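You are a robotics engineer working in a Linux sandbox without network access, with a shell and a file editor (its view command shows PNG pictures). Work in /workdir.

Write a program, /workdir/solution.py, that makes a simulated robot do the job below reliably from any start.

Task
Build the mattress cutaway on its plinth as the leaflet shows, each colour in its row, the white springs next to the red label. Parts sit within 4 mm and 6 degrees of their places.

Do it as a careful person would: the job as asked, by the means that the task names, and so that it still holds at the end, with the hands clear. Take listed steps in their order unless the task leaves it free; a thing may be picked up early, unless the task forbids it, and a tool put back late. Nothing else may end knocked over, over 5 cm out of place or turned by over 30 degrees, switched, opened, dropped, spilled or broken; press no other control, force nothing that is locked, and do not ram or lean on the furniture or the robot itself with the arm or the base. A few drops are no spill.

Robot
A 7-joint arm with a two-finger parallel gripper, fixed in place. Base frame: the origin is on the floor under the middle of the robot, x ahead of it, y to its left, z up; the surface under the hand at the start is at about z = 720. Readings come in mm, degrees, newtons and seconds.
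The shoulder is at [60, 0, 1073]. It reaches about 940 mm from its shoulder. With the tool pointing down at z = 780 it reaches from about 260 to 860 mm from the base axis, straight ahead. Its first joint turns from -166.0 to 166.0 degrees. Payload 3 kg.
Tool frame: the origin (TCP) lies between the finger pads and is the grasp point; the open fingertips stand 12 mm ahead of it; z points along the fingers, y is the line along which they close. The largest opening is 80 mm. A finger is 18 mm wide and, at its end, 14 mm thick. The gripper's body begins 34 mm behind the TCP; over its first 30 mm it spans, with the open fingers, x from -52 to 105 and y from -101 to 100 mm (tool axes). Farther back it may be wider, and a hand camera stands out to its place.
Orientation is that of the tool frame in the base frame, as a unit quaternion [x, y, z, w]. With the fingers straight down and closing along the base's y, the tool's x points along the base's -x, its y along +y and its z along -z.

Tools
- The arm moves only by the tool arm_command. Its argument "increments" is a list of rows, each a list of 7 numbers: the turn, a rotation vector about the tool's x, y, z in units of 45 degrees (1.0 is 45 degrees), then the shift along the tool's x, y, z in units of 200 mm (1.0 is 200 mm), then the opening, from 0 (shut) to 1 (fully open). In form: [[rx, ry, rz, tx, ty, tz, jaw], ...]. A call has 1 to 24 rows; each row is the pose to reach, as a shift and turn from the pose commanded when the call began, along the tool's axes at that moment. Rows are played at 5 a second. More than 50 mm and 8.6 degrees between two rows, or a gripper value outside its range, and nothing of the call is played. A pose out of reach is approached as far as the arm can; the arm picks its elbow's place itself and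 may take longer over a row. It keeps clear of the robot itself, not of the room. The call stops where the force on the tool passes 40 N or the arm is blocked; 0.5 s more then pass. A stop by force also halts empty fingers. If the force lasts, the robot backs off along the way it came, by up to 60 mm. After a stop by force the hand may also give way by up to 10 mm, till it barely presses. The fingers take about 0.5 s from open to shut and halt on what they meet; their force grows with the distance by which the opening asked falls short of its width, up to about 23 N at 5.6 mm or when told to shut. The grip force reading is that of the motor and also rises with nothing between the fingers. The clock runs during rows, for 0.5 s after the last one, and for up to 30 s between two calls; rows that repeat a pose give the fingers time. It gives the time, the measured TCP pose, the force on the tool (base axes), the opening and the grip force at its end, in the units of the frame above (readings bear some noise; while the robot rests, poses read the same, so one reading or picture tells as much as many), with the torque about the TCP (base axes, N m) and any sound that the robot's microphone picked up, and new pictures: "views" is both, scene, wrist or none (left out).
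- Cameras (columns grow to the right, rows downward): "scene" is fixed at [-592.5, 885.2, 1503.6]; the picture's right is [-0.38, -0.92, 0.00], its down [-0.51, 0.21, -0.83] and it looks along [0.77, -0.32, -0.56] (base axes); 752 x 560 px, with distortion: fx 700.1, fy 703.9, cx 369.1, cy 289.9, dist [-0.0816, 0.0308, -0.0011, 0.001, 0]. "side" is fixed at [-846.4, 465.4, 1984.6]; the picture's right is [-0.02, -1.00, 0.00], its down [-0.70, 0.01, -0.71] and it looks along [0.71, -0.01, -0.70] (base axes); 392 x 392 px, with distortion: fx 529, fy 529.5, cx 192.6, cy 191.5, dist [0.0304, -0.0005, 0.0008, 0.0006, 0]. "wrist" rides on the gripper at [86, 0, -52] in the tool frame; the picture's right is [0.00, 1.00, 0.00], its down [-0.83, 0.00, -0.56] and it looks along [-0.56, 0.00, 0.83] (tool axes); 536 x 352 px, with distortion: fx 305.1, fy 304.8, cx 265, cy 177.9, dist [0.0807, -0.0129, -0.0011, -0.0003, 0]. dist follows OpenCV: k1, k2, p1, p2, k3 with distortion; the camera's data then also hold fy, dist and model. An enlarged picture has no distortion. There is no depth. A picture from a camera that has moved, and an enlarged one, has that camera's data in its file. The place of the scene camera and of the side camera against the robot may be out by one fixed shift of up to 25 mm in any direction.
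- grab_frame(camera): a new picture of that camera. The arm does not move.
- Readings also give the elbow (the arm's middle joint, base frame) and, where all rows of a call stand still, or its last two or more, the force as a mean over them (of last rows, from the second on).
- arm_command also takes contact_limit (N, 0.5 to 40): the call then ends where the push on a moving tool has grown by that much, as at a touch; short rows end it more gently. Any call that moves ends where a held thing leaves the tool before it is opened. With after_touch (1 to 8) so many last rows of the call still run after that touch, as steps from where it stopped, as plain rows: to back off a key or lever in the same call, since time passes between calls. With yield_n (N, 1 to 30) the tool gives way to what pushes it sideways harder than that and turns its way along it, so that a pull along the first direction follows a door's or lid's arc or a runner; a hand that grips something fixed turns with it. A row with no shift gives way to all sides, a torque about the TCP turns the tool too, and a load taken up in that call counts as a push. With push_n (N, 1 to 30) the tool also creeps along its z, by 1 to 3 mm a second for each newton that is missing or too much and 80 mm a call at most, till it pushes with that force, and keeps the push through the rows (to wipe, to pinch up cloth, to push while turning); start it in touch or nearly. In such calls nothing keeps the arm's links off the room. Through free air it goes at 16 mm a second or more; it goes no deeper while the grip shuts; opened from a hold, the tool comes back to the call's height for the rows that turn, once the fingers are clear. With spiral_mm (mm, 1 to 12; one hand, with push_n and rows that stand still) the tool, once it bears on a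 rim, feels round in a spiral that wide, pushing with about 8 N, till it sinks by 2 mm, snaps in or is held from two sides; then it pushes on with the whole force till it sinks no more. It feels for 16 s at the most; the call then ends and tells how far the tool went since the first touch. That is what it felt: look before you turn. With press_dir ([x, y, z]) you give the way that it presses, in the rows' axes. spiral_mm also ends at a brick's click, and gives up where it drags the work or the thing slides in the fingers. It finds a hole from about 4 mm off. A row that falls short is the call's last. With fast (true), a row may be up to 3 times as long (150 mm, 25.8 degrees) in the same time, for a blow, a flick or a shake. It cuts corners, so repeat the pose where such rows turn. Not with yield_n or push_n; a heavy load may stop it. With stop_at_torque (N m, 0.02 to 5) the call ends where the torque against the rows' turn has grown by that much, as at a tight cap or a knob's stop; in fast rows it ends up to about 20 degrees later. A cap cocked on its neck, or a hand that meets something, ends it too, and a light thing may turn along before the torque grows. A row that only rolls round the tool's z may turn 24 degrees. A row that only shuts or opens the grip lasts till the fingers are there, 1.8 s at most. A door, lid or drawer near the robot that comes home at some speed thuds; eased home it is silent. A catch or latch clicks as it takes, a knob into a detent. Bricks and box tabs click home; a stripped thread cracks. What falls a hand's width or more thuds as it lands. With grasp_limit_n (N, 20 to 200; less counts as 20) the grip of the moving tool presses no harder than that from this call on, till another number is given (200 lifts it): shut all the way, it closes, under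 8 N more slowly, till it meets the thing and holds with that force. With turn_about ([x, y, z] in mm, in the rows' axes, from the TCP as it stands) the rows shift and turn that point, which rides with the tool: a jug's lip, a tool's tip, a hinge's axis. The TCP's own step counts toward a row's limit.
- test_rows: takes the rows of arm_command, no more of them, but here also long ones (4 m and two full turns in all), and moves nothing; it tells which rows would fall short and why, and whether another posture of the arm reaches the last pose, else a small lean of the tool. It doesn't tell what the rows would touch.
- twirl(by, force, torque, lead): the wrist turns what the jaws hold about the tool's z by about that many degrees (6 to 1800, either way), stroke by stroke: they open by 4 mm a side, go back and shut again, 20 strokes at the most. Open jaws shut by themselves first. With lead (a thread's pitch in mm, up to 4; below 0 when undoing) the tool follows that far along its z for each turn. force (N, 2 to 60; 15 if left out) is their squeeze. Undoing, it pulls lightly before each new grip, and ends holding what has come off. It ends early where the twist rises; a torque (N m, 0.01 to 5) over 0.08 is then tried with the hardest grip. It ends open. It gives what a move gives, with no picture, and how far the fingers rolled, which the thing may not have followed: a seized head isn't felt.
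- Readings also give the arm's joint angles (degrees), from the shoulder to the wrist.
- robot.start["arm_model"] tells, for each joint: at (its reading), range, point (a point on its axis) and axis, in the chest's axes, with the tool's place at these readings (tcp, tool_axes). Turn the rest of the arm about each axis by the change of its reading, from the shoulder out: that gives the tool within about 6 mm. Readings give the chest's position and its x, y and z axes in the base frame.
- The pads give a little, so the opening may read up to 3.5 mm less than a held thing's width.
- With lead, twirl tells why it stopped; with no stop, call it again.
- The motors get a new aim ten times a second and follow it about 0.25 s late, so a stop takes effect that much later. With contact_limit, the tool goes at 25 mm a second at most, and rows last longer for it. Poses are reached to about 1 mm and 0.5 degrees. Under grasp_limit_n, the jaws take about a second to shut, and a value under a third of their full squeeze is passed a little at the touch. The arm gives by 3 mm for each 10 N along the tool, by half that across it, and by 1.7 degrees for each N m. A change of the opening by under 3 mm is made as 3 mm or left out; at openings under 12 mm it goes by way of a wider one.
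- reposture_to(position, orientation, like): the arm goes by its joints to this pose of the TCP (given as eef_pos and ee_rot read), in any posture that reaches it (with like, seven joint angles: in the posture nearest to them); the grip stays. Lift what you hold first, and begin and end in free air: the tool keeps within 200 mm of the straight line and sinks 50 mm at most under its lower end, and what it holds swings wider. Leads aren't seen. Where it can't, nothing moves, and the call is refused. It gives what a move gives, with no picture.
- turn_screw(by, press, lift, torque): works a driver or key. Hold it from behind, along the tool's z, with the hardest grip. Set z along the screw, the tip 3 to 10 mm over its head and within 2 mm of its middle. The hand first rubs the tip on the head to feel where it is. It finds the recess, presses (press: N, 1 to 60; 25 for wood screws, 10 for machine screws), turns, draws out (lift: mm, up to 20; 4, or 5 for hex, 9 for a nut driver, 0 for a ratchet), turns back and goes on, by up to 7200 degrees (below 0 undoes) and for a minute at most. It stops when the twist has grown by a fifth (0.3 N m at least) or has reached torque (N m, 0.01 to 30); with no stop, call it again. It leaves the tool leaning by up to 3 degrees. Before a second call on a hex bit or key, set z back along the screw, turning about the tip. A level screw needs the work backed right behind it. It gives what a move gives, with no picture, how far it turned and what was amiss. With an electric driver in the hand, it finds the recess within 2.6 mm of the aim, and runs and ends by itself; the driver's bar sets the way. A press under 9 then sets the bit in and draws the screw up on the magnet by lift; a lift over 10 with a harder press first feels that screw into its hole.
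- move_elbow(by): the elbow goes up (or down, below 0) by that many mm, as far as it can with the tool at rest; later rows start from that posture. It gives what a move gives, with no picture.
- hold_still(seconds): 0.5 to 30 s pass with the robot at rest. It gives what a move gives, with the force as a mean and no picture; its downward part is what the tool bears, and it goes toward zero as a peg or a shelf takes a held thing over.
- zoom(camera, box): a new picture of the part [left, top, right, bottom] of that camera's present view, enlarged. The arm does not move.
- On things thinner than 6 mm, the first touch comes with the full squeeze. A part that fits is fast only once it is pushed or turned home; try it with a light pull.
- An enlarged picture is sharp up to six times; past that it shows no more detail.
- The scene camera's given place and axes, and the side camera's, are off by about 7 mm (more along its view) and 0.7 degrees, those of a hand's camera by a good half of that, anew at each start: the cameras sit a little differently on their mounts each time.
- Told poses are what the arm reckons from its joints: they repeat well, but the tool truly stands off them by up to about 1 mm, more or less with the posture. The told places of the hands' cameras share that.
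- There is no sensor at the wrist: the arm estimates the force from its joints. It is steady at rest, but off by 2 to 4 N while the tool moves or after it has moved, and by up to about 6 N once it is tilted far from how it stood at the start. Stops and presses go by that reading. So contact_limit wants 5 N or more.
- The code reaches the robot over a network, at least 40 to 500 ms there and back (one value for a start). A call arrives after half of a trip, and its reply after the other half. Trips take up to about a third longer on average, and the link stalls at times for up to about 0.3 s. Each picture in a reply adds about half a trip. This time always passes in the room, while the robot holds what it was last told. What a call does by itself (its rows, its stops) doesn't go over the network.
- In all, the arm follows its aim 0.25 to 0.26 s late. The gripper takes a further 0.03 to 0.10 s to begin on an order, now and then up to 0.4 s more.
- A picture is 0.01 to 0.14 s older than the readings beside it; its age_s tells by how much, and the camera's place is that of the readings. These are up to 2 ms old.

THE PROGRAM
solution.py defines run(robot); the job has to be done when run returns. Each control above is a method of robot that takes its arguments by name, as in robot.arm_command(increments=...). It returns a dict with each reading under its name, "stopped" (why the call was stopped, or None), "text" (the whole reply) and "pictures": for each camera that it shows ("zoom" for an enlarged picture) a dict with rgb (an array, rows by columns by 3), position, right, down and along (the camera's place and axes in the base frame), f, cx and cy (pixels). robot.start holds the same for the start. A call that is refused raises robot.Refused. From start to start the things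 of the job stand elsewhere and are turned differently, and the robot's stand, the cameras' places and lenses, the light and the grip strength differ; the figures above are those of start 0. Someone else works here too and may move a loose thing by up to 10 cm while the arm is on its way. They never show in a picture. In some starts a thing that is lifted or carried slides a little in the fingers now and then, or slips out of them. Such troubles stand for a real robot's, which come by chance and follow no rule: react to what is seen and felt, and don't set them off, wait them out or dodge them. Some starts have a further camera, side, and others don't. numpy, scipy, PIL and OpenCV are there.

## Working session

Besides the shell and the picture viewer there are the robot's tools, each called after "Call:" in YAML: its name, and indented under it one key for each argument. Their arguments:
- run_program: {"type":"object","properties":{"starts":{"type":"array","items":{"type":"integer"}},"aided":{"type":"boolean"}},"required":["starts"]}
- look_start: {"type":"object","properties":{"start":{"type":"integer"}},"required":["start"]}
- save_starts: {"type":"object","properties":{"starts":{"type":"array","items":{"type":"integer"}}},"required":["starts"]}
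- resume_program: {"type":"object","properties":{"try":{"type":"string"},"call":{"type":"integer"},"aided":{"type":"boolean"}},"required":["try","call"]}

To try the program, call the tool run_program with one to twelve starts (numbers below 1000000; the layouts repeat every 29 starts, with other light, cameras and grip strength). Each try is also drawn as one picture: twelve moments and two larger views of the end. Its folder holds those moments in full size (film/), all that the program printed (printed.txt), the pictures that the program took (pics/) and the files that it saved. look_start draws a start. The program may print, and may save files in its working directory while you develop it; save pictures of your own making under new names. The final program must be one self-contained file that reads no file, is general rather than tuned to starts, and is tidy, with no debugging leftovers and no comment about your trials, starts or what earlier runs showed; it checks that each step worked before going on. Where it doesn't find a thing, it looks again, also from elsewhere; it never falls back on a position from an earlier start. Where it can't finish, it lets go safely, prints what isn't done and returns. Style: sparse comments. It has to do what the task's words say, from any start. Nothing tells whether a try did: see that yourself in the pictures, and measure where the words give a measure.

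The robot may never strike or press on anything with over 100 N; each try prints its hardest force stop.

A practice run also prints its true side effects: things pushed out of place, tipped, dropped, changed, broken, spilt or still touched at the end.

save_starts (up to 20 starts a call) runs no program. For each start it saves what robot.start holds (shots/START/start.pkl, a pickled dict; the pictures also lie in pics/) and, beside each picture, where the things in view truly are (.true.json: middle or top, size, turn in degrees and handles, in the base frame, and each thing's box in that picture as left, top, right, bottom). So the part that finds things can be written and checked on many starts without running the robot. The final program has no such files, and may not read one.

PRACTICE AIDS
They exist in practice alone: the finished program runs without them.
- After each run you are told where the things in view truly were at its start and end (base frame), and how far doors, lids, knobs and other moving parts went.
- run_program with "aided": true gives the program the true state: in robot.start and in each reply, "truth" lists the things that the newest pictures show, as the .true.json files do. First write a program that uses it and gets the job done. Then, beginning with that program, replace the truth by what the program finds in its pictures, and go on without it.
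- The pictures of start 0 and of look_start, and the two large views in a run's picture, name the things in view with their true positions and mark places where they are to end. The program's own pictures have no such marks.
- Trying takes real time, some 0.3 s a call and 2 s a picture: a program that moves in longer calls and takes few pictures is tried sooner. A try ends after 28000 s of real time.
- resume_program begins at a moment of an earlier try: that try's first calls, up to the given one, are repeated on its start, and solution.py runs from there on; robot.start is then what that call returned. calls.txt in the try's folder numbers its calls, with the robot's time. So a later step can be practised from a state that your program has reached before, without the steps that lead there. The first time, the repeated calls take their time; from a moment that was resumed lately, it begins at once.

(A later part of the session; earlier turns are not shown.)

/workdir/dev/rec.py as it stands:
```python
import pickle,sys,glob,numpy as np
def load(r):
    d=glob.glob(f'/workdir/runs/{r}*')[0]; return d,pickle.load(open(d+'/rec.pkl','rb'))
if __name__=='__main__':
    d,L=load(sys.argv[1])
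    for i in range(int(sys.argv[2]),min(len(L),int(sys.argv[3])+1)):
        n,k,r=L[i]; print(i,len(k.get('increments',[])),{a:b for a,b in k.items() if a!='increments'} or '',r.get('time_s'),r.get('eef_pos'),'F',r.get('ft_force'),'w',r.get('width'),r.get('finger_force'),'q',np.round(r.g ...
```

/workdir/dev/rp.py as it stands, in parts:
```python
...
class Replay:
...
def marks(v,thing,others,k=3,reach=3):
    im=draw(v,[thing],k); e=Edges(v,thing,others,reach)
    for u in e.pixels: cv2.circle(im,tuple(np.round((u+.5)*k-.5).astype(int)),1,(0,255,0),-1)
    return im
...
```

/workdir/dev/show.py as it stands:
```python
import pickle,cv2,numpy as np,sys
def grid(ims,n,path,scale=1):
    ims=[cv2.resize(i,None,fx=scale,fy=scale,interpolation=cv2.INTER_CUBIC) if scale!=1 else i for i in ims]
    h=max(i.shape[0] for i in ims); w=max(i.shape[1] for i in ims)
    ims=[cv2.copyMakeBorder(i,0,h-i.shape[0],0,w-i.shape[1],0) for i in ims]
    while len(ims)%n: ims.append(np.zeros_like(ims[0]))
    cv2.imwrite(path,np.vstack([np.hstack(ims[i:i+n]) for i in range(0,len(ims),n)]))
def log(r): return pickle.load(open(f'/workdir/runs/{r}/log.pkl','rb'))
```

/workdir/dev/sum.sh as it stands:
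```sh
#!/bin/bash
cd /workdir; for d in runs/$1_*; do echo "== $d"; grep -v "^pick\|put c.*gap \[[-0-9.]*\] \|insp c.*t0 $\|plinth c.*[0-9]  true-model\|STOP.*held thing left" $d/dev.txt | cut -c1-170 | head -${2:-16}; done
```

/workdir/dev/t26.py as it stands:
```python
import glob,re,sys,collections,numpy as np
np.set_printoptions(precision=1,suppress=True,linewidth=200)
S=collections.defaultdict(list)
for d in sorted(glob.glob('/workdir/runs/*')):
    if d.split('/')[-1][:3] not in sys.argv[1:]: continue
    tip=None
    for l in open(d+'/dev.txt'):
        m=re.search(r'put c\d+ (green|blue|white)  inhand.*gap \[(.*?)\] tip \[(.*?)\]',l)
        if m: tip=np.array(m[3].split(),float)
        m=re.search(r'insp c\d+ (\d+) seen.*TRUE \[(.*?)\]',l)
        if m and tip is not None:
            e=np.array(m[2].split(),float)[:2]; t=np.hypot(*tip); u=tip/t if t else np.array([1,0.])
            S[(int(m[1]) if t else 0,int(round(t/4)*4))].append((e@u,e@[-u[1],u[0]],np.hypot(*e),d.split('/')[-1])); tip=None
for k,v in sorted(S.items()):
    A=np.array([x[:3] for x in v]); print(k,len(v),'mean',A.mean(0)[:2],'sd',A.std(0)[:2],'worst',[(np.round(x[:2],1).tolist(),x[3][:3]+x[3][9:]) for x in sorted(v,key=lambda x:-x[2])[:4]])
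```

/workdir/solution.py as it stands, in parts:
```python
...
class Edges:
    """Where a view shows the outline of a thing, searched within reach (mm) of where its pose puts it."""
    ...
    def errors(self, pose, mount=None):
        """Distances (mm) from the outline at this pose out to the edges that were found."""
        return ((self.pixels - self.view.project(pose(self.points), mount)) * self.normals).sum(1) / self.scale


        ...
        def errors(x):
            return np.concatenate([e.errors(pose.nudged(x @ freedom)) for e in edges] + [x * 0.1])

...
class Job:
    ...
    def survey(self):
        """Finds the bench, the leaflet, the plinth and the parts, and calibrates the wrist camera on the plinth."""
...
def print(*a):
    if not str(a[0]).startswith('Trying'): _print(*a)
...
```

Call:
run_program:
  starts: [219,225,227,229,230,233,238,240,243,217,221,236]
  aided: true

```text
start 219: the program ran to its end; ended at 732 s after 316 calls; force stops 0; side effects: none; picture: runs/023_start219/film.png
truly, at the start (base frame, mm): sample plinth middle [417.0, 414.0, 736.0], turned -47.0 degrees; pocket spring middle [224.0, 633.0, 762.0], turned -58.0 degrees; pocket spring middle [49.0, 650.0, 762.0], turned -130.0 degrees; pocket spring middle [375.0, 614.0, 762.0], turned 45.0 degrees; pocket spring middle [194.0, 477.0, 762.0], turned -50.0 degrees; pocket spring middle [262.0, 849.0, 762.0], turned 63.0 degrees; pocket spring middle [263.0, 561.0, 762.0], turned -17.0 degrees; pocket spring middle [282.0, 695.0, 762.0], turned -63.0 degrees; pocket spring middle [114.0, 531.0, 762.0], turned 93.0 degrees; pocket spring middle [140.0, 735.0, 762.0], turned -142.0 degrees; foam edge rail middle [658.0, 73.0, 762.0],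 turned -45.0 degrees; foam edge rail middle [745.0, 68.0, 762.0], turned -65.0 degrees; foam strip middle [580.0, 208.0, 731.0], turned -40.0 degrees; foam strip middle [685.0, 300.0, 731.0], turned -35.0 degrees; foam strip middle [506.0, 143.0, 731.0], turned -51.0 degrees; quilted top panel middle [783.0, 430.0, 738.0], turned 117.0 degrees
truly, at the end (base frame, mm): sample plinth middle [417.0, 414.0, 736.0], turned -47.0 degrees; pocket spring middle [341.0, 417.0, 784.0], turned -84.0 degrees; pocket spring middle [414.0, 336.0, 784.0], turned 86.0 degrees; pocket spring middle [379.0, 377.0, 784.0], turned 6.0 degrees; foam edge rail middle [484.0, 344.0, 784.0], turned -47.0 degrees; foam edge rail middle [351.0, 483.0, 784.0], turned -47.0 degrees; foam strip middle [377.0, 377.0, 838.0], turned -47.0 degrees; foam strip middle [417.0, 414.0, 838.0], turned -46.0 degrees; foam strip middle [458.0, 452.0, 838.0], turned -48.0 degrees; quilted top panel middle [437.0, 432.0, 867.0], turned 133.0 degrees; mattress cutaway leaflet middle [534.0, 697.0, 853.0], turned -39.0 degrees
The cutaway is built.
calls 317 robot s 731 cpu 50

start 225: the program ran to its end; ended at 832 s after 346 calls; force stops 0; side effects: none; picture: runs/023_start225/film.png
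truly, at the start (base frame, mm): sample plinth middle [479.0, 412.0, 736.0], turned -49.0 degrees; pocket spring middle [219.0, 531.0, 762.0], turned -17.0 degrees; pocket spring middle [82.0, 625.0, 762.0], turned -42.0 degrees; pocket spring middle [345.0, 593.0, 762.0], turned 138.0 degrees; pocket spring middle [244.0, 447.0, 762.0], turned 129.0 degrees; pocket spring middle [230.0, 714.0, 762.0], turned -73.0 degrees; pocket spring middle [311.0, 509.0, 762.0], turned 16.0 degrees; pocket spring middle [317.0, 679.0, 762.0], turned 12.0 degrees; pocket spring middle [250.0, 615.0, 762.0], turned 20.0 degrees; pocket spring middle [114.0, 557.0, 762.0], turned 137.0 degrees; foam edge rail middle [695.0, 27.0, 762.0], turned -34.0 degrees; foam edge rail middle [852.0, 123.0, 762.0], turned -23.0 degrees; foam strip middle [615.0, 167.0, 731.0], turned -47.0 degrees; foam strip middle [662.0, 235.0, 731.0], turned -40.0 degrees; foam strip middle [499.0, 153.0, 731.0], turned -42.0 degrees; quilted top panel middle [830.0, 360.0, 738.0], turned -163.0 degrees
truly, at the end (base frame, mm): sample plinth middle [479.0, 412.0, 736.0], turned -49.0 degrees; pocket spring middle [403.0, 417.0, 784.0], turned -43.0 degrees; pocket spring middle [473.0, 335.0, 784.0], turned -8.0 degrees; pocket spring middle [437.0, 375.0, 784.0], turned 24.0 degrees; foam edge rail middle [417.0, 485.0, 784.0], turned -49.0 degrees; foam edge rail middle [542.0, 340.0, 784.0], turned -49.0 degrees; foam strip middle [437.0, 377.0, 838.0], turned -49.0 degrees; foam strip middle [477.0, 412.0, 838.0], turned -49.0 degrees; foam strip middle [519.0, 449.0, 838.0], turned -49.0 degrees; quilted top panel middle [498.0, 430.0, 867.0], turned -49.0 degrees; mattress cutaway leaflet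 middle [567.0, 664.0, 853.0], turned -41.0 degrees
The cutaway is built.
calls 347 robot s 831 cpu 57

start 227: the program ran to its end; ended at 813 s after 359 calls; force stops 1, the hardest at 40 N; side effects: none; picture: runs/023_start227/film.png
truly, at the start (base frame, mm): sample plinth middle [503.0, 454.0, 736.0], turned -49.0 degrees; pocket spring middle [228.0, 605.0, 762.0], turned -25.0 degrees; pocket spring middle [134.0, 599.0, 762.0], turned -49.0 degrees; pocket spring middle [403.0, 629.0, 762.0], turned -28.0 degrees; pocket spring middle [364.0, 361.0, 762.0], turned 132.0 degrees; pocket spring middle [265.0, 782.0, 762.0], turned 2.0 degrees; pocket spring middle [331.0, 578.0, 762.0], turned 159.0 degrees; pocket spring middle [333.0, 728.0, 762.0], turned 49.0 degrees; pocket spring middle [263.0, 486.0, 762.0], turned 73.0 degrees; pocket spring middle [215.0, 702.0, 762.0], turned 126.0 degrees; foam edge rail middle [820.0, 86.0, 762.0], turned 80.0 degrees; foam edge rail middle [913.0, 225.0, 762.0], turned -149.0 degrees; foam strip middle [631.0, 221.0, 731.0], turned -44.0 degrees; foam strip middle [690.0, 272.0, 731.0], turned -41.0 degrees; foam strip middle [488.0, 225.0, 731.0], turned 136.0 degrees; quilted top panel middle [826.0, 380.0, 738.0], turned 47.0 degrees
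truly, at the end (base frame, mm): sample plinth middle [504.0, 454.0, 736.0], turned -49.0 degrees; pocket spring middle [498.0, 378.0, 784.0], turned 25.0 degrees; pocket spring middle [425.0, 459.0, 784.0], turned -87.0 degrees; pocket spring middle [462.0, 418.0, 784.0], turned -105.0 degrees; foam edge rail middle [441.0, 527.0, 784.0], turned 131.0 degrees; foam edge rail middle [566.0, 382.0, 784.0], turned 131.0 degrees; foam strip middle [462.0, 418.0, 838.0], turned -49.0 degrees; foam strip middle [504.0, 455.0, 838.0], turned -49.0 degrees; foam strip middle [544.0, 489.0, 838.0], turned 131.0 degrees; quilted top panel middle [523.0, 472.0, 867.0], turned 131.0 degrees; mattress cutaway leaflet middle [582.0, 704.0, 853.0], turned -40.0 degrees
The cutaway is built.
calls 360 robot s 812 cpu 63

start 229: the program ran to its end; ended at 807 s after 305 calls; force stops 0; side effects: none; picture: runs/023_start229/film.png
truly, at the start (base frame, mm): sample plinth middle [475.0, 392.0, 736.0], turned -23.0 degrees; pocket spring middle [268.0, 594.0, 762.0], turned -39.0 degrees; pocket spring middle [122.0, 582.0, 762.0], turned 18.0 degrees; pocket spring middle [520.0, 607.0, 762.0], turned -161.0 degrees; pocket spring middle [303.0, 508.0, 762.0], turned 152.0 degrees; pocket spring middle [318.0, 743.0, 762.0], turned 51.0 degrees; pocket spring middle [364.0, 629.0, 762.0], turned -134.0 degrees; pocket spring middle [399.0, 697.0, 762.0], turned -90.0 degrees; pocket spring middle [195.0, 538.0, 762.0], turned 49.0 degrees; pocket spring middle [232.0, 674.0, 762.0], turned -130.0 degrees; foam edge rail middle [780.0, 76.0, 762.0], turned 136.0 degrees; foam edge rail middle [927.0, 197.0, 762.0], turned 140.0 degrees; foam strip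 middle [675.0, 167.0, 731.0], turned -45.0 degrees; foam strip middle [720.0, 236.0, 731.0], turned -49.0 degrees; foam strip middle [604.0, 116.0, 731.0], turned -51.0 degrees; quilted top panel middle [810.0, 302.0, 738.0], turned -45.0 degrees
truly, at the end (base frame, mm): sample plinth middle [475.0, 392.0, 736.0], turned -23.0 degrees; pocket spring middle [502.0, 320.0, 784.0], turned -141.0 degrees; pocket spring middle [404.0, 363.0, 784.0], turned 3.0 degrees; pocket spring middle [452.0, 342.0, 784.0], turned -132.0 degrees; foam edge rail middle [386.0, 430.0, 784.0], turned 157.0 degrees; foam edge rail middle [563.0, 354.0, 784.0], turned 157.0 degrees; foam strip middle [453.0, 342.0, 838.0], turned -23.0 degrees; foam strip middle [473.0, 392.0, 838.0], turned -24.0 degrees; foam strip middle [496.0, 442.0, 838.0], turned -24.0 degrees; quilted top panel middle [484.0, 417.0, 867.0], turned -23.0 degrees
The cutaway is built.
calls 306 robot s 804 cpu 47

start 230: the program ran to its end; ended at 974 s after 367 calls; force stops 0; side effects: none; picture: runs/023_start230/film.png
truly, at the start (base frame, mm): sample plinth middle [438.0, 324.0, 736.0], turned 46.0 degrees; pocket spring middle [157.0, 556.0, 762.0], turned -45.0 degrees; pocket spring middle [21.0, 521.0, 762.0], turned 5.0 degrees; pocket spring middle [379.0, 594.0, 762.0], turned -32.0 degrees; pocket spring middle [332.0, 446.0, 762.0], turned 50.0 degrees; pocket spring middle [257.0, 758.0, 762.0], turned 11.0 degrees; pocket spring middle [225.0, 354.0, 762.0], turned 9.0 degrees; pocket spring middle [273.0, 653.0, 762.0], turned 4.0 degrees; pocket spring middle [169.0, 424.0, 762.0], turned 77.0 degrees; pocket spring middle [94.0, 597.0, 762.0], turned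 -174.0 degrees; foam edge rail middle [668.0, -53.0, 762.0], turned -80.0 degrees; foam edge rail middle [890.0, 154.0, 762.0], turned -84.0 degrees; foam strip middle [563.0, 130.0, 731.0], turned -54.0 degrees; foam strip middle [671.0, 196.0, 731.0], turned -50.0 degrees; foam strip middle [502.0, 61.0, 731.0], turned -44.0 degrees; quilted top panel middle [790.0, 344.0, 738.0], turned 29.0 degrees
truly, at the end (base frame, mm): sample plinth middle [438.0, 324.0, 736.0], turned 46.0 degrees; pocket spring middle [438.0, 399.0, 784.0], turned -60.0 degrees; pocket spring middle [361.0, 323.0, 784.0], turned 27.0 degrees; pocket spring middle [400.0, 361.0, 784.0], turned 123.0 degrees; foam edge rail middle [371.0, 255.0, 784.0], turned 46.0 degrees; foam edge rail middle [505.0, 393.0, 784.0], turned 46.0 degrees; foam strip middle [477.0, 285.0, 838.0], turned -134.0 degrees; foam strip middle [438.0, 323.0, 838.0], turned -134.0 degrees; foam strip middle [399.0, 361.0, 838.0], turned -134.0 degrees; quilted top panel middle [419.0, 343.0, 867.0], turned 46.0 degrees
The cutaway is built.
calls 368 robot s 972 cpu 57

start 233: the program ran to its end; ended at 907 s after 394 calls; force stops 0; side effects: none; picture: runs/023_start233/film.png
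truly, at the start (base frame, mm): sample plinth middle [425.0, 448.0, 736.0], turned 140.0 degrees; pocket spring middle [159.0, 641.0, 762.0], turned 161.0 degrees; pocket spring middle [42.0, 611.0, 762.0], turned 17.0 degrees; pocket spring middle [307.0, 627.0, 762.0], turned 111.0 degrees; pocket spring middle [202.0, 416.0, 762.0], turned -157.0 degrees; pocket spring middle [187.0, 804.0, 762.0], turned -157.0 degrees; pocket spring middle [233.0, 529.0, 762.0], turned -87.0 degrees; pocket spring middle [236.0, 684.0, 762.0], turned -1.0 degrees; pocket spring middle [115.0, 532.0, 762.0], turned -57.0 degrees; pocket spring middle [91.0, 692.0, 762.0], turned 120.0 degrees; foam edge rail middle [749.0, 89.0, 762.0], turned -97.0 degrees; foam edge rail middle [916.0, 237.0, 762.0], turned -180.0 degrees; foam strip middle [543.0, 163.0, 731.0], turned -31.0 degrees; foam strip middle [630.0, 259.0, 731.0], turned -44.0 degrees; foam strip middle [346.0, 298.0, 731.0], turned 139.0 degrees; quilted top panel middle [760.0, 383.0, 738.0], turned -7.0 degrees
truly, at the end (base frame, mm): sample plinth middle [425.0, 448.0, 736.0], turned 140.0 degrees; pocket spring middle [431.0, 373.0, 784.0], turned 10.0 degrees; pocket spring middle [391.0, 407.0, 784.0], turned -70.0 degrees; pocket spring middle [349.0, 441.0, 784.0], turned 107.0 degrees; foam edge rail middle [498.0, 387.0, 784.0], turned -39.0 degrees; foam edge rail middle [350.0, 509.0, 784.0], turned 141.0 degrees; foam strip middle [459.0, 491.0, 838.0], turned -39.0 degrees; foam strip middle [425.0, 448.0, 838.0], turned -39.0 degrees; foam strip middle [390.0, 406.0, 838.0], turned 141.0 degrees; quilted top panel middle [408.0, 428.0, 867.0], turned 140.0 degrees; mattress cutaway leaflet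 middle [549.0, 670.0, 853.0], turned -51.0 degrees
The cutaway is built.
calls 395 robot s 906 cpu 67

start 238: the program ran to its end; ended at 813 s after 322 calls; force stops 0; side effects: none; picture: runs/023_start238/film.png
truly, at the start (base frame, mm): sample plinth middle [333.0, 369.0, 736.0], turned -138.0 degrees; pocket spring middle [112.0, 640.0, 762.0], turned -38.0 degrees; pocket spring middle [44.0, 605.0, 762.0], turned 34.0 degrees; pocket spring middle [277.0, 551.0, 762.0], turned -83.0 degrees; pocket spring middle [92.0, 501.0, 762.0], turned 2.0 degrees; pocket spring middle [168.0, 839.0, 762.0], turned -97.0 degrees; pocket spring middle [178.0, 577.0, 762.0], turned 34.0 degrees; pocket spring middle [160.0, 707.0, 762.0], turned -103.0 degrees; pocket spring middle [-15.0, 553.0, 762.0], turned 153.0 degrees; pocket spring middle [95.0, 778.0, 762.0], turned 152.0 degrees; foam edge rail middle [605.0, 48.0, 762.0], turned 121.0 degrees; foam edge rail middle [734.0, 146.0, 762.0], turned -166.0 degrees; foam strip middle [507.0, 184.0, 731.0], turned -45.0 degrees; foam strip middle [587.0, 298.0, 731.0], turned -73.0 degrees; foam strip middle [445.0, 117.0, 731.0], turned -48.0 degrees; quilted top panel middle [686.0, 440.0, 738.0], turned -54.0 degrees
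truly, at the end (base frame, mm): sample plinth middle [333.0, 369.0, 736.0], turned -138.0 degrees; pocket spring middle [296.0, 409.0, 784.0], turned -87.0 degrees; pocket spring middle [256.0, 372.0, 784.0], turned -37.0 degrees; pocket spring middle [335.0, 446.0, 784.0], turned -10.0 degrees; pocket spring middle [409.0, 366.0, 784.0], turned -164.0 degrees; pocket spring middle [328.0, 292.0, 784.0], turned 45.0 degrees; pocket spring middle [369.0, 329.0, 784.0], turned 89.0 degrees; foam edge rail middle [402.0, 434.0, 784.0], turned -138.0 degrees; foam edge rail middle [262.0, 304.0, 784.0], turned -137.0 degrees; foam strip middle [295.0, 409.0, 838.0], turned -137.0 degrees; foam strip middle [332.0, 371.0, 838.0], turned -137.0 degrees; foam strip middle [368.0, 329.0, 838.0], turned -137.0 degrees; quilted top panel middle [350.0, 350.0, 867.0], turned -137.0 degrees
The cutaway is built.
calls 323 robot s 812 cpu 52

start 240: the program ran to its end; ended at 937 s after 404 calls; force stops 0; side effects: none; picture: runs/023_start240/film.png
truly, at the start (base frame, mm): sample plinth middle [422.0, 375.0, 736.0], turned -135.0 degrees; pocket spring middle [214.0, 586.0, 762.0], turned -53.0 degrees; pocket spring middle [71.0, 582.0, 762.0], turned -155.0 degrees; pocket spring middle [366.0, 574.0, 762.0], turned 128.0 degrees; pocket spring middle [209.0, 434.0, 762.0], turned 158.0 degrees; pocket spring middle [149.0, 739.0, 762.0], turned -145.0 degrees; pocket spring middle [307.0, 613.0, 762.0], turned -132.0 degrees; pocket spring middle [234.0, 711.0, 762.0], turned -173.0 degrees; pocket spring middle [279.0, 503.0, 762.0], turned -139.0 degrees; pocket spring middle [88.0, 677.0, 762.0], turned -161.0 degrees; foam edge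 rail middle [667.0, 64.0, 762.0], turned 156.0 degrees; foam edge rail middle [810.0, 132.0, 762.0], turned -167.0 degrees; foam strip middle [570.0, 208.0, 731.0], turned -48.0 degrees; foam strip middle [658.0, 290.0, 731.0], turned -61.0 degrees; foam strip middle [507.0, 141.0, 731.0], turned -40.0 degrees; quilted top panel middle [788.0, 421.0, 738.0], turned 121.0 degrees
truly, at the end (base frame, mm): sample plinth middle [422.0, 375.0, 736.0], turned -135.0 degrees; pocket spring middle [421.0, 451.0, 784.0], turned 11.0 degrees; pocket spring middle [346.0, 375.0, 784.0], turned 161.0 degrees; pocket spring middle [384.0, 413.0, 784.0], turned -141.0 degrees; foam edge rail middle [490.0, 444.0, 784.0], turned -135.0 degrees; foam edge rail middle [355.0, 307.0, 784.0], turned -135.0 degrees; foam strip middle [384.0, 412.0, 838.0], turned -134.0 degrees; foam strip middle [424.0, 376.0, 838.0], turned -135.0 degrees; foam strip middle [462.0, 336.0, 838.0], turned -135.0 degrees; quilted top panel middle [442.0, 357.0, 867.0], turned -135.0 degrees
The cutaway is built.
calls 405 robot s 936 cpu 63

start 243: the program ran to its end; ended at 812 s after 316 calls; force stops 0; side effects: none; picture: runs/023_start243/film.png
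truly, at the start (base frame, mm): sample plinth middle [439.0, 419.0, 736.0], turned -133.0 degrees; pocket spring middle [183.0, 628.0, 762.0], turned -132.0 degrees; pocket spring middle [5.0, 581.0, 762.0], turned -168.0 degrees; pocket spring middle [307.0, 608.0, 762.0], turned 32.0 degrees; pocket spring middle [213.0, 442.0, 762.0], turned 150.0 degrees; pocket spring middle [164.0, 792.0, 762.0], turned -20.0 degrees; pocket spring middle [260.0, 539.0, 762.0], turned -126.0 degrees; pocket spring middle [267.0, 708.0, 762.0], turned 7.0 degrees; pocket spring middle [127.0, 533.0, 762.0], turned 45.0 degrees; pocket spring middle [82.0, 651.0, 762.0], turned -20.0 degrees; foam edge rail middle [670.0, 28.0, 762.0], turned -54.0 degrees; foam edge rail middle [863.0, 201.0, 762.0], turned -31.0 degrees; foam strip middle [557.0, 198.0, 731.0], turned -41.0 degrees; foam strip middle [666.0, 236.0, 731.0], turned -32.0 degrees; foam strip middle [485.0, 140.0, 731.0], turned -48.0 degrees; quilted top panel middle [809.0, 369.0, 738.0], turned -159.0 degrees
truly, at the end (base frame, mm): sample plinth middle [438.0, 419.0, 736.0], turned -133.0 degrees; pocket spring middle [478.0, 382.0, 784.0], turned -40.0 degrees; pocket spring middle [440.0, 342.0, 784.0], turned -28.0 degrees; pocket spring middle [514.0, 421.0, 784.0], turned -84.0 degrees; foam edge rail middle [503.0, 490.0, 784.0], turned 47.0 degrees; foam edge rail middle [372.0, 350.0, 784.0], turned 47.0 degrees; foam strip middle [398.0, 457.0, 838.0], turned -133.0 degrees; foam strip middle [437.0, 419.0, 838.0], turned -133.0 degrees; foam strip middle [477.0, 383.0, 838.0], turned -133.0 degrees; quilted top panel middle [457.0, 402.0, 867.0], turned -133.0 degrees; mattress cutaway leaflet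 middle [588.0, 661.0, 853.0], turned -49.0 degrees
The cutaway is built.
calls 317 robot s 810 cpu 53

start 217: the program ran to its end; ended at 847 s after 354 calls; force stops 0; side effects: none; picture: runs/023_start217/film.png
truly, at the start (base frame, mm): sample plinth middle [470.0, 409.0, 736.0], turned 130.0 degrees; pocket spring middle [245.0, 653.0, 762.0], turned -25.0 degrees; pocket spring middle [46.0, 602.0, 762.0], turned 148.0 degrees; pocket spring middle [402.0, 620.0, 762.0], turned 62.0 degrees; pocket spring middle [238.0, 449.0, 762.0], turned -118.0 degrees; pocket spring middle [289.0, 787.0, 762.0], turned 24.0 degrees; pocket spring middle [340.0, 559.0, 762.0], turned 99.0 degrees; pocket spring middle [336.0, 686.0, 762.0], turned -11.0 degrees; pocket spring middle [205.0, 539.0, 762.0], turned 52.0 degrees; pocket spring middle [172.0, 701.0, 762.0], turned -116.0 degrees; foam edge rail middle [716.0, 54.0, 762.0], turned -44.0 degrees; foam edge rail middle [862.0, 135.0, 762.0], turned 84.0 degrees; foam strip middle [610.0, 145.0, 731.0], turned -49.0 degrees; foam strip middle [679.0, 239.0, 731.0], turned -36.0 degrees; foam strip middle [530.0, 100.0, 731.0], turned -49.0 degrees; quilted top panel middle [761.0, 322.0, 738.0], turned -47.0 degrees
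truly, at the end (base frame, mm): sample plinth middle [470.0, 409.0, 736.0], turned 130.0 degrees; pocket spring middle [394.0, 416.0, 784.0], turned 0.0 degrees; pocket spring middle [429.0, 375.0, 784.0], turned 167.0 degrees; pocket spring middle [463.0, 334.0, 784.0], turned -125.0 degrees; foam edge rail middle [532.0, 337.0, 784.0], turned -50.0 degrees; foam edge rail middle [408.0, 483.0, 784.0], turned 130.0 degrees; foam strip middle [512.0, 445.0, 838.0], turned -49.0 degrees; foam strip middle [470.0, 410.0, 838.0], turned -50.0 degrees; foam strip middle [430.0, 375.0, 838.0], turned -49.0 degrees; quilted top panel middle [450.0, 392.0, 867.0], turned -49.0 degrees; mattress cutaway leaflet middle [591.0, 660.0, 853.0], turned -42.0 degrees
The cutaway is built.
calls 355 robot s 845 cpu 64

start 221: the program ran to its end; ended at 907 s after 375 calls; force stops 0; side effects: none; picture: runs/023_start221/film.png
truly, at the start (base frame, mm): sample plinth middle [342.0, 542.0, 736.0], turned -71.0 degrees; pocket spring middle [110.0, 717.0, 762.0], turned 155.0 degrees; pocket spring middle [-27.0, 692.0, 762.0], turned 52.0 degrees; pocket spring middle [230.0, 717.0, 762.0], turned 90.0 degrees; pocket spring middle [99.0, 587.0, 762.0], turned 165.0 degrees; pocket spring middle [233.0, 841.0, 762.0], turned 126.0 degrees; pocket spring middle [167.0, 645.0, 762.0], turned -53.0 degrees; pocket spring middle [162.0, 793.0, 762.0], turned 19.0 degrees; pocket spring middle [21.0, 626.0, 762.0], turned 19.0 degrees; pocket spring middle [18.0, 752.0, 762.0], turned -135.0 degrees; foam edge rail middle [687.0, 168.0, 762.0], turned -166.0 degrees; foam edge rail middle [830.0, 331.0, 762.0], turned 164.0 degrees; foam strip middle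 [493.0, 282.0, 731.0], turned -41.0 degrees; foam strip middle [559.0, 349.0, 731.0], turned -41.0 degrees; foam strip middle [445.0, 203.0, 731.0], turned -37.0 degrees; quilted top panel middle [713.0, 447.0, 738.0], turned 29.0 degrees
truly, at the end (base frame, mm): sample plinth middle [342.0, 542.0, 736.0], turned -71.0 degrees; pocket spring middle [273.0, 576.0, 784.0], turned 92.0 degrees; pocket spring middle [307.0, 475.0, 784.0], turned 64.0 degrees; pocket spring middle [290.0, 525.0, 784.0], turned 79.0 degrees; foam edge rail middle [310.0, 632.0, 784.0], turned -71.0 degrees; foam edge rail middle [375.0, 452.0, 784.0], turned 109.0 degrees; foam strip middle [289.0, 526.0, 838.0], turned -70.0 degrees; foam strip middle [340.0, 542.0, 838.0], turned -71.0 degrees; foam strip middle [392.0, 561.0, 838.0], turned -71.0 degrees; quilted top panel middle [367.0, 552.0, 867.0], turned 109.0 degrees; mattress cutaway leaflet middle [513.0, 739.0, 853.0], turned -44.0 degrees
The cutaway is built.
calls 376 robot s 905 cpu 53

start 236: the program ran to its end; ended at 850 s after 317 calls; force stops 0; side effects: none; picture: runs/023_start236/film.png
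truly, at the start (base frame, mm): sample plinth middle [393.0, 412.0, 736.0], turned 131.0 degrees; pocket spring middle [146.0, 568.0, 762.0], turned -81.0 degrees; pocket spring middle [-17.0, 557.0, 762.0], turned 9.0 degrees; pocket spring middle [274.0, 570.0, 762.0], turned 47.0 degrees; pocket spring middle [135.0, 385.0, 762.0], turned 180.0 degrees; pocket spring middle [229.0, 766.0, 762.0], turned 175.0 degrees; pocket spring middle [187.0, 473.0, 762.0], turned 171.0 degrees; pocket spring middle [229.0, 637.0, 762.0], turned -115.0 degrees; pocket spring middle [83.0, 463.0, 762.0], turned 71.0 degrees; pocket spring middle [88.0, 625.0, 762.0], turned -29.0 degrees; foam edge rail middle [625.0, -26.0, 762.0], turned 66.0 degrees; foam edge rail middle [720.0, 135.0, 762.0], turned -43.0 degrees; foam strip middle [509.0, 162.0, 731.0], turned -45.0 degrees; foam strip middle [785.0, 119.0, 731.0], turned -136.0 degrees; foam strip middle [409.0, 96.0, 731.0], turned -42.0 degrees; quilted top panel middle [653.0, 280.0, 738.0], turned -7.0 degrees
truly, at the end (base frame, mm): sample plinth middle [393.0, 412.0, 736.0], turned 131.0 degrees; pocket spring middle [387.0, 336.0, 784.0], turned -113.0 degrees; pocket spring middle [317.0, 418.0, 784.0], turned 45.0 degrees; pocket spring middle [353.0, 378.0, 784.0], turned -46.0 degrees; foam edge rail middle [331.0, 485.0, 784.0], turned 130.0 degrees; foam edge rail middle [456.0, 339.0, 784.0], turned -49.0 degrees; foam strip middle [434.0, 448.0, 838.0], turned -49.0 degrees; foam strip middle [393.0, 412.0, 838.0], turned -49.0 degrees; foam strip middle [353.0, 377.0, 838.0], turned -49.0 degrees; quilted top panel middle [373.0, 395.0, 867.0], turned 131.0 degrees; mattress cutaway leaflet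 middle [505.0, 618.0, 853.0], turned -45.0 degrees
The cutaway is built.
calls 318 robot s 847 cpu 52
```

```bash
cd /workdir; dev/sum.sh 023 12; cd dev; python3 t26.py 023 | cut -c1-200; python3 t14.py 023; cat t14.py
```

```text
== runs/023_start217
survey c31 parts 15 mount [-0.8  0.1 -5.3 -0.3 -0.3 -0.4  0.7] plinth [-1.1  1.2  8. ] y-0.4 t0 bench [484.5 297.9] agree 0.29 gain [7.9 8.4 9.4]
  SOUND call 72 ['heard: thud']
  TROUBLE c72 stopped in row 24: the held thing left the tool; the commanded pose is now the measured one 
  SEARCH c82 lacks [] new [('green', array([409., 412., 775.]), 87, '[-1.  -0.7 -0.4] y0.0 t92')]
    insp c164 4 seen [ 0.4 -1.6] TRUE [ 0.3 -0.7  0. ] y0.0 t180 
    plinth c350 fit-old [0.9 0.9] y-0.07 share 1.00 n 356 MOVED true-model [-1.2  2.4  8. ] y-0.4 t0
== runs/023_start219
survey c31 parts 15 mount [ 1.7  1.3 -2.4 -0.1 -0.2 -0.1  0.4] plinth [-0.3 -0.1  8. ] y-0.2 t0 bench [484.5 297.9] agree 0.54 gain [9.  9.  8.9]
  TROUBLE c246 stopped in row 2: the held thing left the tool; the commanded pose is now the measured one 
== runs/023_start221
survey c31 parts 15 mount [ 3.3 -3.1  1.3 -0.4 -0.3 -0.   0.7] plinth [0.8 0.1 8. ] y-0.4 t0 bench [484.5 302.1] agree 0.70 gain [ 8.9  9.9 10.7]
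  put c86 rail  inhand [ 3. -1.  8.] t1 gap [8.7, 18.7, 8.7, 8.8, 8.8, 8.6] tip [ 0. -0.]
    plinth c98 fit-old [-0.3  0.8] y0.20 share 0.91 n 807 MOVED true-model [1.6 0.  8. ] y-0.6 t0
  TROUBLE c336 stopped in row 7: the held thing left the tool; the commanded pose is now the measured one 
  FOLLOW c348 new panel [713. 448. 728.]
  SEARCH c348 lacks [] new [('panel', array([713., 448., 728.]), 0, '[-0.4 -0.6  0. ] y-0.5 t0')]
== runs/023_start225
survey c31 parts 15 mount [-3.8  2.9 -0.  -0.5 -0.1 -0.   0.6] plinth [-0.9  1.2  8. ] y0.2 t0 bench [483.7 302.4] agree 0.20 gain [ 8.8  9.8 10.9]
  TROUBLE c131 the fingers did not close on the blue part 
  FOLLOW c138 blue [243. 446. 762.] -> gone
  FOLLOW c138 new blue [153. 461. 762.]
  SEARCH c138 lacks [] new [('blue', array([153., 461., 762.]), 0, '[-0.1  1.8  0. ] y0.0 t0')]
    plinth c232 fit-old [-0.5  0.7] y0.17 share 0.84 n 358 MOVED true-model [-0.   1.1  8. ] y0.0 t0
  TROUBLE c307 stopped in row 5: the held thing left the tool; the commanded pose is now the measured one 
  FOLLOW c318 new panel [731. 345. 728.]
  SEARCH c318 lacks [] new [('panel', array([731., 345., 728.]), 0, '[0.8 1.2 0. ] y-0.5 t0')]
== runs/023_start227
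survey c30 parts 14 mount [ 0.8  0.6 -4.8  0.1  0.3 -0.2  0.4] plinth [-0.4  0.3  8. ] y-0.2 t0 bench [486.7 297.9] agree 0.49 gain [6.7 7.7 8.7]
  FOLLOW c42 new blue [330. 578. 762.]
  SEARCH c42 lacks [] new [('blue', array([330., 578., 762.]), 0, '[0.7 0.3 0. ] y0.0 t0')]
  TROUBLE c46 the rail part is no longer where it was 
  FOLLOW c54 new rail [819.  86. 762.]
  SEARCH c54 lacks [] new [('rail', array([819.,  86., 762.]), 0, '[0.8 0.4 0. ] y0.4 t0')]
  TROUBLE c57 the rail part is no longer where it was 
  FOLLOW c65 new rail [820.  86. 762.]
  SEARCH c65 lacks [] new [('rail', array([820.,  86., 762.]), 0, '[0.4 0.4 0. ] y-0.0 t0')]
    plinth c280 fit-old [0.3 0.2] y-0.33 share 0.93 n 399 MOVED true-model [0.2 0.6 8. ] y0.1 t0
  TROUBLE c312 stopped in row 4: the held thing left the tool; the commanded pose is now the measured one 
  STOP call 338 stopped in row 1: the force on the tool passed its limit at 40 N (the readings are from after the stop); the commanded pose is now the measured one
== runs/023_start229
survey c30 parts 15 mount [ 0.1 -1.2  4.   0.1  0.3  0.4  0.5] plinth [0.6 0.6 8. ] y0.3 t0 bench [488.8 295.7] agree 0.83 gain [8.8 9.  9. ]
    plinth c212 fit-old [-0.7  0.7] y0.11 share 0.96 n 344 MOVED true-model [1.5 0.2 8. ] y0.2 t0
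== runs/023_start230
survey c32 parts 15 mount [ 2.6  2.6  6.   0.1 -0.1  0.1  0.3] plinth [0.1 0.1 8. ] y0.2 t0 bench [488.8 304.2] agree 0.76 gain [8.6 8.6 8.8]
  SOUND call 100 ['heard: thud']
  TROUBLE c100 stopped in row 8: the held thing left the tool; the commanded pose is now the measured one 
  FOLLOW c113 new green [ 96. 600. 762.]
  SEARCH c113 lacks [] new [('green', array([ 96., 600., 762.]), 0, '[ 0.4 -0.1  0. ] y0.0 t0')]
  SOUND call 166 ['heard: thud']
  TROUBLE c166 stopped in row 15: the held thing left the tool; the commanded pose is now the measured one 
  FOLLOW c179 new blue [265. 739. 762.]
  SEARCH c179 lacks [] new [('blue', array([265., 739., 762.]), 0, '[0.1 0.2 0. ] y0.0 t0')]
  TROUBLE c327 stopped in row 8: the held thing left the tool; the commanded pose is now the measured one 
  FOLLOW c339 new panel [789. 343. 728.]
  SEARCH c339 lacks [] new [('panel', array([789., 343., 728.]), 0, '[0.6 0.8 0. ] y0.3 t0')]
== runs/023_start233
survey c30 parts 14 mount [-0.7  1.  -3.8 -0.6  0.3  0.   0.7] plinth [-0.3 -0.3  8. ] y-0.5 t0 bench [486.7 302.1] agree 0.28 gain [8.1 8.7 9.7]
  SEARCH c42 lacks ['cream'] new []
  SEARCH c56 lacks [] new [('cream', array([629., 259., 731.]), 0, '[0.6 0.2 0. ] y0.0 t0')]
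  put c92 rail  inhand [-1.  0.  2.] t0 gap [7.7, 2.5] tip [0. 0.]
  put c195 green  inhand [-0. -0.  3.] t0 gap [4.0, 3.7, 3.7, 3.6, 3.6, 3.5] tip [0. 0.]
    plinth c367 fit-old [0.6 1. ] y-0.06 share 0.99 n 349 MOVED true-model [-0.5  0.9  8. ] y-0.4 t0
== runs/023_start236
survey c33 parts 15 mount [ 0.  -0.2 -4.3 -0.7  0.2  0.1  0.6] plinth [-0.1  0.1  8. ] y0.3 t0 bench [487.9 300.3] agree 0.60 gain [10.8 10.5 10.5]
  TROUBLE c261 the fingers did not close on the pink part 
  FOLLOW c268 pink [509. 162. 731.] -> gone
  FOLLOW c268 new pink [430. 131. 731.]
  SEARCH c268 lacks [] new [('pink', array([430., 131., 731.]), 0, '[-0.1  0.3  0. ] y0.2 t0')]
== runs/023_start238
survey c33 parts 15 mount [ 1.2  4.1 -1.8  0.1 -0.2  0.1  0.5] plinth [-1.1  0.3  8. ] y-0.3 t0 bench [486.7 297.9] agree 0.68 gain [8.4 8.6 9. ]
    plinth c222 fit-old [-0.5  1.1] y0.02 share 0.98 n 391 MOVED true-model [-0.7  1.4  8. ] y-0.4 t0
== runs/023_start240
survey c31 parts 15 mount [ 0.6 -1.2 -0.9 -0.7  0.2  0.4  0.5] plinth [ 0.  -2.1  8. ] y-0.4 t0 bench [486.7 300. ] agree 0.53 gain [ 9.5  9.7 10.1]
  TROUBLE c141 the fingers did not close on the blue part 
  FOLLOW c150 blue [152. 739. 762.] -> gone
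  FOLLOW c150 new blue [215. 781. 762.]
  SEARCH c150 lacks [] new [('blue', array([215., 781., 762.]), 0, '[-1.2  2.   0. ] y0.0 t0')]
    plinth c187 fit-old [-0.8  0.3] y0.18 share 0.88 n 485 MOVED true-model [-0.3 -1.3  8. ] y-0.6 t0
  TROUBLE c239 stopped in row 5: the held thing left the tool; the commanded pose is now the measured one 
  FOLLOW c251 new teal [508. 141. 731.]
  SEARCH c251 lacks [] new [('teal', array([508., 141., 731.]), 0, '[0.4 0.4 0. ] y-0.4 t0')]
    NUDGE c325 13 (array([-1.6,  2. ]), np.float64(0.0), '[-1.4  0.3  0. ] y0.0 t0') True
    NUDGE c358 13 (array([-0.2,  2.4]), np.float64(-0.0), '[0.7 1.  0. ] y1.0 t0') False
    insp c358 14 seen - TRUE [-0.7  2.   0. ] y0.0 t0 UNPLACED [14]
== runs/023_start243
survey c31 parts 15 mount [ 3.3  1.9 -7.5  0.1  0.4  0.1  0.3] plinth [-0.5  1.2  8. ] y0.4 t0 bench [488.5 297.3] agree 0.52 gain [7.5 7.8 8.4]
  TROUBLE c130 the fingers did not close on the blue part 
  FOLLOW c137 blue [258. 539. 762.] -> gone
  FOLLOW c137 new blue [312. 506. 762.]
  SEARCH c137 lacks [] new [('blue', array([312., 506., 762.]), 0, '[ 0.9 -0.8  0. ] y0.0 t0')]
    plinth c219 fit-old [-0.7  1. ] y0.10 share 0.97 n 410 MOVED true-model [0.5 1.6 8. ] y0.3 t0
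(0, 0) 57 mean [-0.2 -0.3] sd [1.1 0.8] worst [([-2.1, 2.1], '023240'), ([-1.6, -2.3], '023227'), ([-2.7, -0.6], '023221'), ([-2.5, 0.2], '023221')]
(5, 4) 11 mean [0.1 0.2] sd [1.2 1.2] worst [([-2.9, -0.8], '023221'), ([0.7, 2.6], '023227'), ([2.3, -0.6], '023238'), ([0.6, -1.7], '023233')]
(5, 8) 1 mean [-0.3  0.4] sd [0. 0.] worst [([-0.3, 0.4], '023225')]
(6, 4) 10 mean [ 0.3 -0.1] sd [1.1 0.9] worst [([-1.6, -2.2], '023233'), ([2.5, 0.8], '023221'), ([0.7, 1.2], '023225'), ([1.0, 0.2], '023230')]
(6, 8) 2 mean [0.4 1.3] sd [1.3 0.1] worst [([1.7, 1.4], '023240'), ([-0.8, 1.3], '023229')]
(7, 0) 3 mean [1.1 0.2] sd [0.9 0.8] worst [([2.2, 0.5], '023233'), ([1.1, -0.9], '023236'), ([-0.1, 1.1], '023225')]
(7, 8) 1 mean [-0.9 -1.1] sd [0. 0.] worst [([-0.9, -1.1], '023217')]
(8, 0) 9 mean [ 0.6 -0.1] sd [1.  0.6] worst [([2.1, -0.6], '023238'), ([1.6, 1.2], '023217'), ([1.7, -0.4], '023233'), ([-1.3, -0.6], '023230')]
(8, 4) 2 mean [-0.5 -0.6] sd [0.2 0.1] worst [([-0.7, -0.7], '023243'), ([-0.3, -0.6], '023221')]
(9, 0) 9 mean [0.4 0.6] sd [0.9 0.8] worst [([2.1, -0.8], '023221'), ([1.0, 1.7], '023229'), ([0.3, 1.7], '023219'), ([-1.0, 0.7], '023238')]
(9, 4) 2 mean [ 0.3 -0.9] sd [0.3 0.5] worst [([0.6, -1.3], '023243'), ([-0.0, -0.4], '023240')]
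(10, 0) 1 mean [ 0.3 -0.4] sd [0. 0.] worst [([0.3, -0.4], '023236')]
0 12 tip [0. 0.] true mean [ 0.16 -0.36] sd [0.65 0.97] max [1.2 2.1] maxnorm 2.4 seen-true [0.71 0.38] [0.43 0.7 ]
1 12 tip [0. 0.] true mean [0.05 0.17] sd [0.46 0.89] max [1.  1.9] maxnorm 1.9 seen-true [-0.65  0.03] [0.77 0.73]
2 12 tip [0. 0.] true mean [ 0.01 -0.21] sd [1.21 0.61] max [2.7 1.6] maxnorm 2.8 seen-true [0.41 0.04] [0.94 0.71]
3 12 tip [0. 0.] true mean [-0.19 -0.13] sd [1.14 0.71] max [2.5 1.9] maxnorm 2.5 seen-true [-0.43 -0.24] [0.82 0.56]
4 12 tip [0. 0.] true mean [-0.3  -0.55] sd [0.94 0.71] max [2.1 1.5] maxnorm 2.5 seen-true [ 0.12 -0.19] [0.82 0.53]
5 12 tip [ 5.   -0.83] true mean [0.13 0.43] sd [1.05 1.17] max [2.6 2.6] maxnorm 3.0 seen-true [0.21 0.12] [0.81 0.69]
6 12 tip [-5.17 -0.5 ] true mean [-0.3  -0.06] sd [1.22 0.9 ] max [2.5 2.2] maxnorm 2.7 seen-true [-0.14  0.09] [0.8  0.51]
7 12 tip [ 0.83 -0.67] true mean [-0.13  0.26] sd [1.14 0.92] max [2.2 2.1] maxnorm 3.0 seen-true [0.14 0.3 ] [0.95 0.52]
8 12 tip [ 1.17 -1.  ] true mean [ 0.1  -0.49] sd [1.11 0.81] max [2.  2.3] maxnorm 2.8 seen-true [0.48 0.42] [0.84 0.54]
9 12 tip [-1.17 -1.  ] true mean [-0.06 -0.46] sd [1.1  0.67] max [2.1 1.7] maxnorm 2.3 seen-true [-0.4  0.5] [0.83 0.51]
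10 12 tip [-0.08 -0.08] true mean [-0.1  -0.41] sd [0.79 0.77] max [1.6 2. ] maxnorm 2.0 seen-true [0.25 0.86] [0.79 0.58]
11 12 tip [0. 0.] true mean [-0.31 -0.29] sd [0.8  0.68] max [1.7 1.5] maxnorm 1.8 seen-true [0.41 0.14] [0.97 0.51]
12 12 tip [  0. -16.] true mean [-0.43 -0.71] sd [0.82 0.81] max [1.8 2.2] maxnorm 2.3 seen-true [0.3  0.43] [0.84 0.7 ]
13 13 tip [  0.   -17.08] true mean [-0.15 -0.76] sd [1.16 0.71] max [2.2 1.8] maxnorm 2.8 seen-true [0.19 1.37] [1.05 0.7 ]
14 12 tip [0. 0.] true mean [-0.46 -0.67] sd [0.75 0.49] max [1.5 1.5] maxnorm 1.6 seen-true [0.26 0.41] [1.02 0.75]
5 along tip -0.6499494936611665 1.4715861020305925 -2.8991378028648445 1.7
import glob,re,sys,numpy as np
np.set_printoptions(precision=2,suppress=True,linewidth=200)
rows=[]
for pat in sys.argv[1:]:
  for d in sorted(glob.glob('/workdir/runs/%s_*'%pat)):
    tip=None
    for l in open(d+'/dev.txt'):
        m=re.search(r'put c\d+ (\w+)  inhand.*tip \[(.*)\]',l)
        if m: kind=m.group(1); tip=np.array(m.group(2).split(),float)
        m=re.search(r'insp c\d+ (\d+) seen \[(.*?)\] TRUE \[(.*?)\]',l)
        if m and tip is not None:
            rows.append((int(m.group(1)),tip,np.array(m.group(2).split(),float),np.array(m.group(3).split(),float)[:2])); tip=None
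for i in range(15):
    r=[x for x in rows if x[0]==i]; T=np.array([x[3] for x in r]); S=np.array([x[2] for x in r]); P=np.array([x[1] for x in r])
    print(i,len(r),'tip',P.mean(0),'true mean',T.mean(0),'sd',T.std(0),'max',np.abs(T).max(0),'maxnorm %.1f'%np.linalg.norm(T,axis=1).max(),'seen-true',(S-T).mean(0),(S-T).std(0))
r=[x for x in rows if 2<=x[0]<=10 and np.linalg.norm(x[1])>5]
a=np.array([x[3]@x[1]/np.linalg.norm(x[1]) for x in r]); print(len(a),'along tip',a.mean(),a.std(),a.min(),a.max())
```

```bash
cd /workdir/dev; cat core.py | head -50; cat > t29.py <<'EOF'
from rp import *
import solution as S
def survey_views(run):
    R=Replay(run,45); j=Job(R); got={}
    import core
    g=j.survey.__func__.__globals__; cal=g['calibrate']
    def c(pl,views,others):
        r=cal(pl,views,others); got['v']=views; got['e']=[Edges(v,pl,others,2) for v in views]; got['pl']=pl; got['o']=others; return r
    g['calibrate']=c
    try: j.survey()
    finally: g['calibrate']=cal
    return j,got
if __name__=='__main__':
  for run in sys.argv[1:]:
    j,got=survey_views(run); pl=got['pl']
    a=[(np.abs(e.errors(pl.pose)*e.scale)<1.5).sum()/max(e.expected,1) for e in got['e']]
    print(run,np.round(a,2).tolist(),[int(e.expected) for e in got['e']])
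    k=int(np.argmin([x if e.expected>30 else 9 for x,e in zip(a,got['e'])]))
    cv2.imwrite(f'/tmp/w_{run[-3:]}.png',marks(got['v'][k],pl,got['o'],2,2))
EOF
python3 t29.py 023_start225 023_start217 023_start233; python3 -c "
import cv2,numpy as np
cv2.imwrite('/tmp/a.jpg',cv2.resize(np.hstack([cv2.imread(f'/tmp/w_{s}.png') for s in (225,217,233)]),None,fx=.6,fy=.6,interpolation=cv2.INTER_AREA))"
```

```text
import sys,glob,json,pickle,time; sys.path.insert(0,'/workdir/dev')
for f in sorted(glob.glob('/workdir/src/[a-y]_*.py')): exec(compile(open(f).read(),f,'exec'))
from show import grid as sheet, log
np.set_printoptions(precision=2,suppress=True,linewidth=200)
KINDS=['plinth']+['white']*3+['blue']*3+['green']*3+['rail']*2+['pink','cream','teal','panel']
def true_things(T):
    out=[]
    for k,t in zip(KINDS,T):
        out.append(Thing(k,level(*t['centre'][:2],t['foot_top_z'][0]+SHAPES[k][0].half[2],rad(t['yaw']+(90 if k=='rail' else 0)))))
    return out
def full(s):
    for c in('side','scene'):
        try: T=json.load(open(f'/workdir/shots/{s}/pics/000_{c}.true.json'))['things']
        except FileNotFoundError: continue
        if len(T)==16: return true_things(T)
def mkview(d,o): return View(d,Pose(*d['tool']),d['width'],o)
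def draw(v,things,k=2,edges=True):
    im=cv2.resize(v.picture['rgb'][...,::-1],None,fx=k,fy=k,interpolation=cv2.INTER_CUBIC).copy()
    for t in things:
        for s in t.solids:
            P=t.pose(s.outline(t.pose.local(v.camera().p))[0])
            if not len(P): continue
            ok=v.shows(P,[o for o in things if o is not t])
            for u in v.project(P[ok]): cv2.circle(im,tuple(np.round((u+.5)*k-.5).astype(int)),1,(0,0,255) if s.colour else (255,0,255),-1)
    return im
023_start225 [0.0, 0.0, 0.0, 0.0, 0.0, 0.0, 0.0, 0.0, 0.0, 0.0, 0.0, 0.0] [327, 212, 177, 309, 338, 256, 266, 285, 212, 338, 338, 179]
023_start217 [1.0, 0.29, 0.77, 0.94, 1.0, 0.61, 0.81, 0.59, 0.99, 0.91, 0.91, 1.0] [331, 219, 196, 313, 338, 261, 270, 296, 238, 338, 344, 184]
023_start233 [0.98, 0.28, 0.89, 0.94, 0.99, 0.43, 0.72, 0.83, 0.92, 0.96, 0.95] [334, 209, 198, 304, 338, 245, 260, 278, 332, 338, 285]
```

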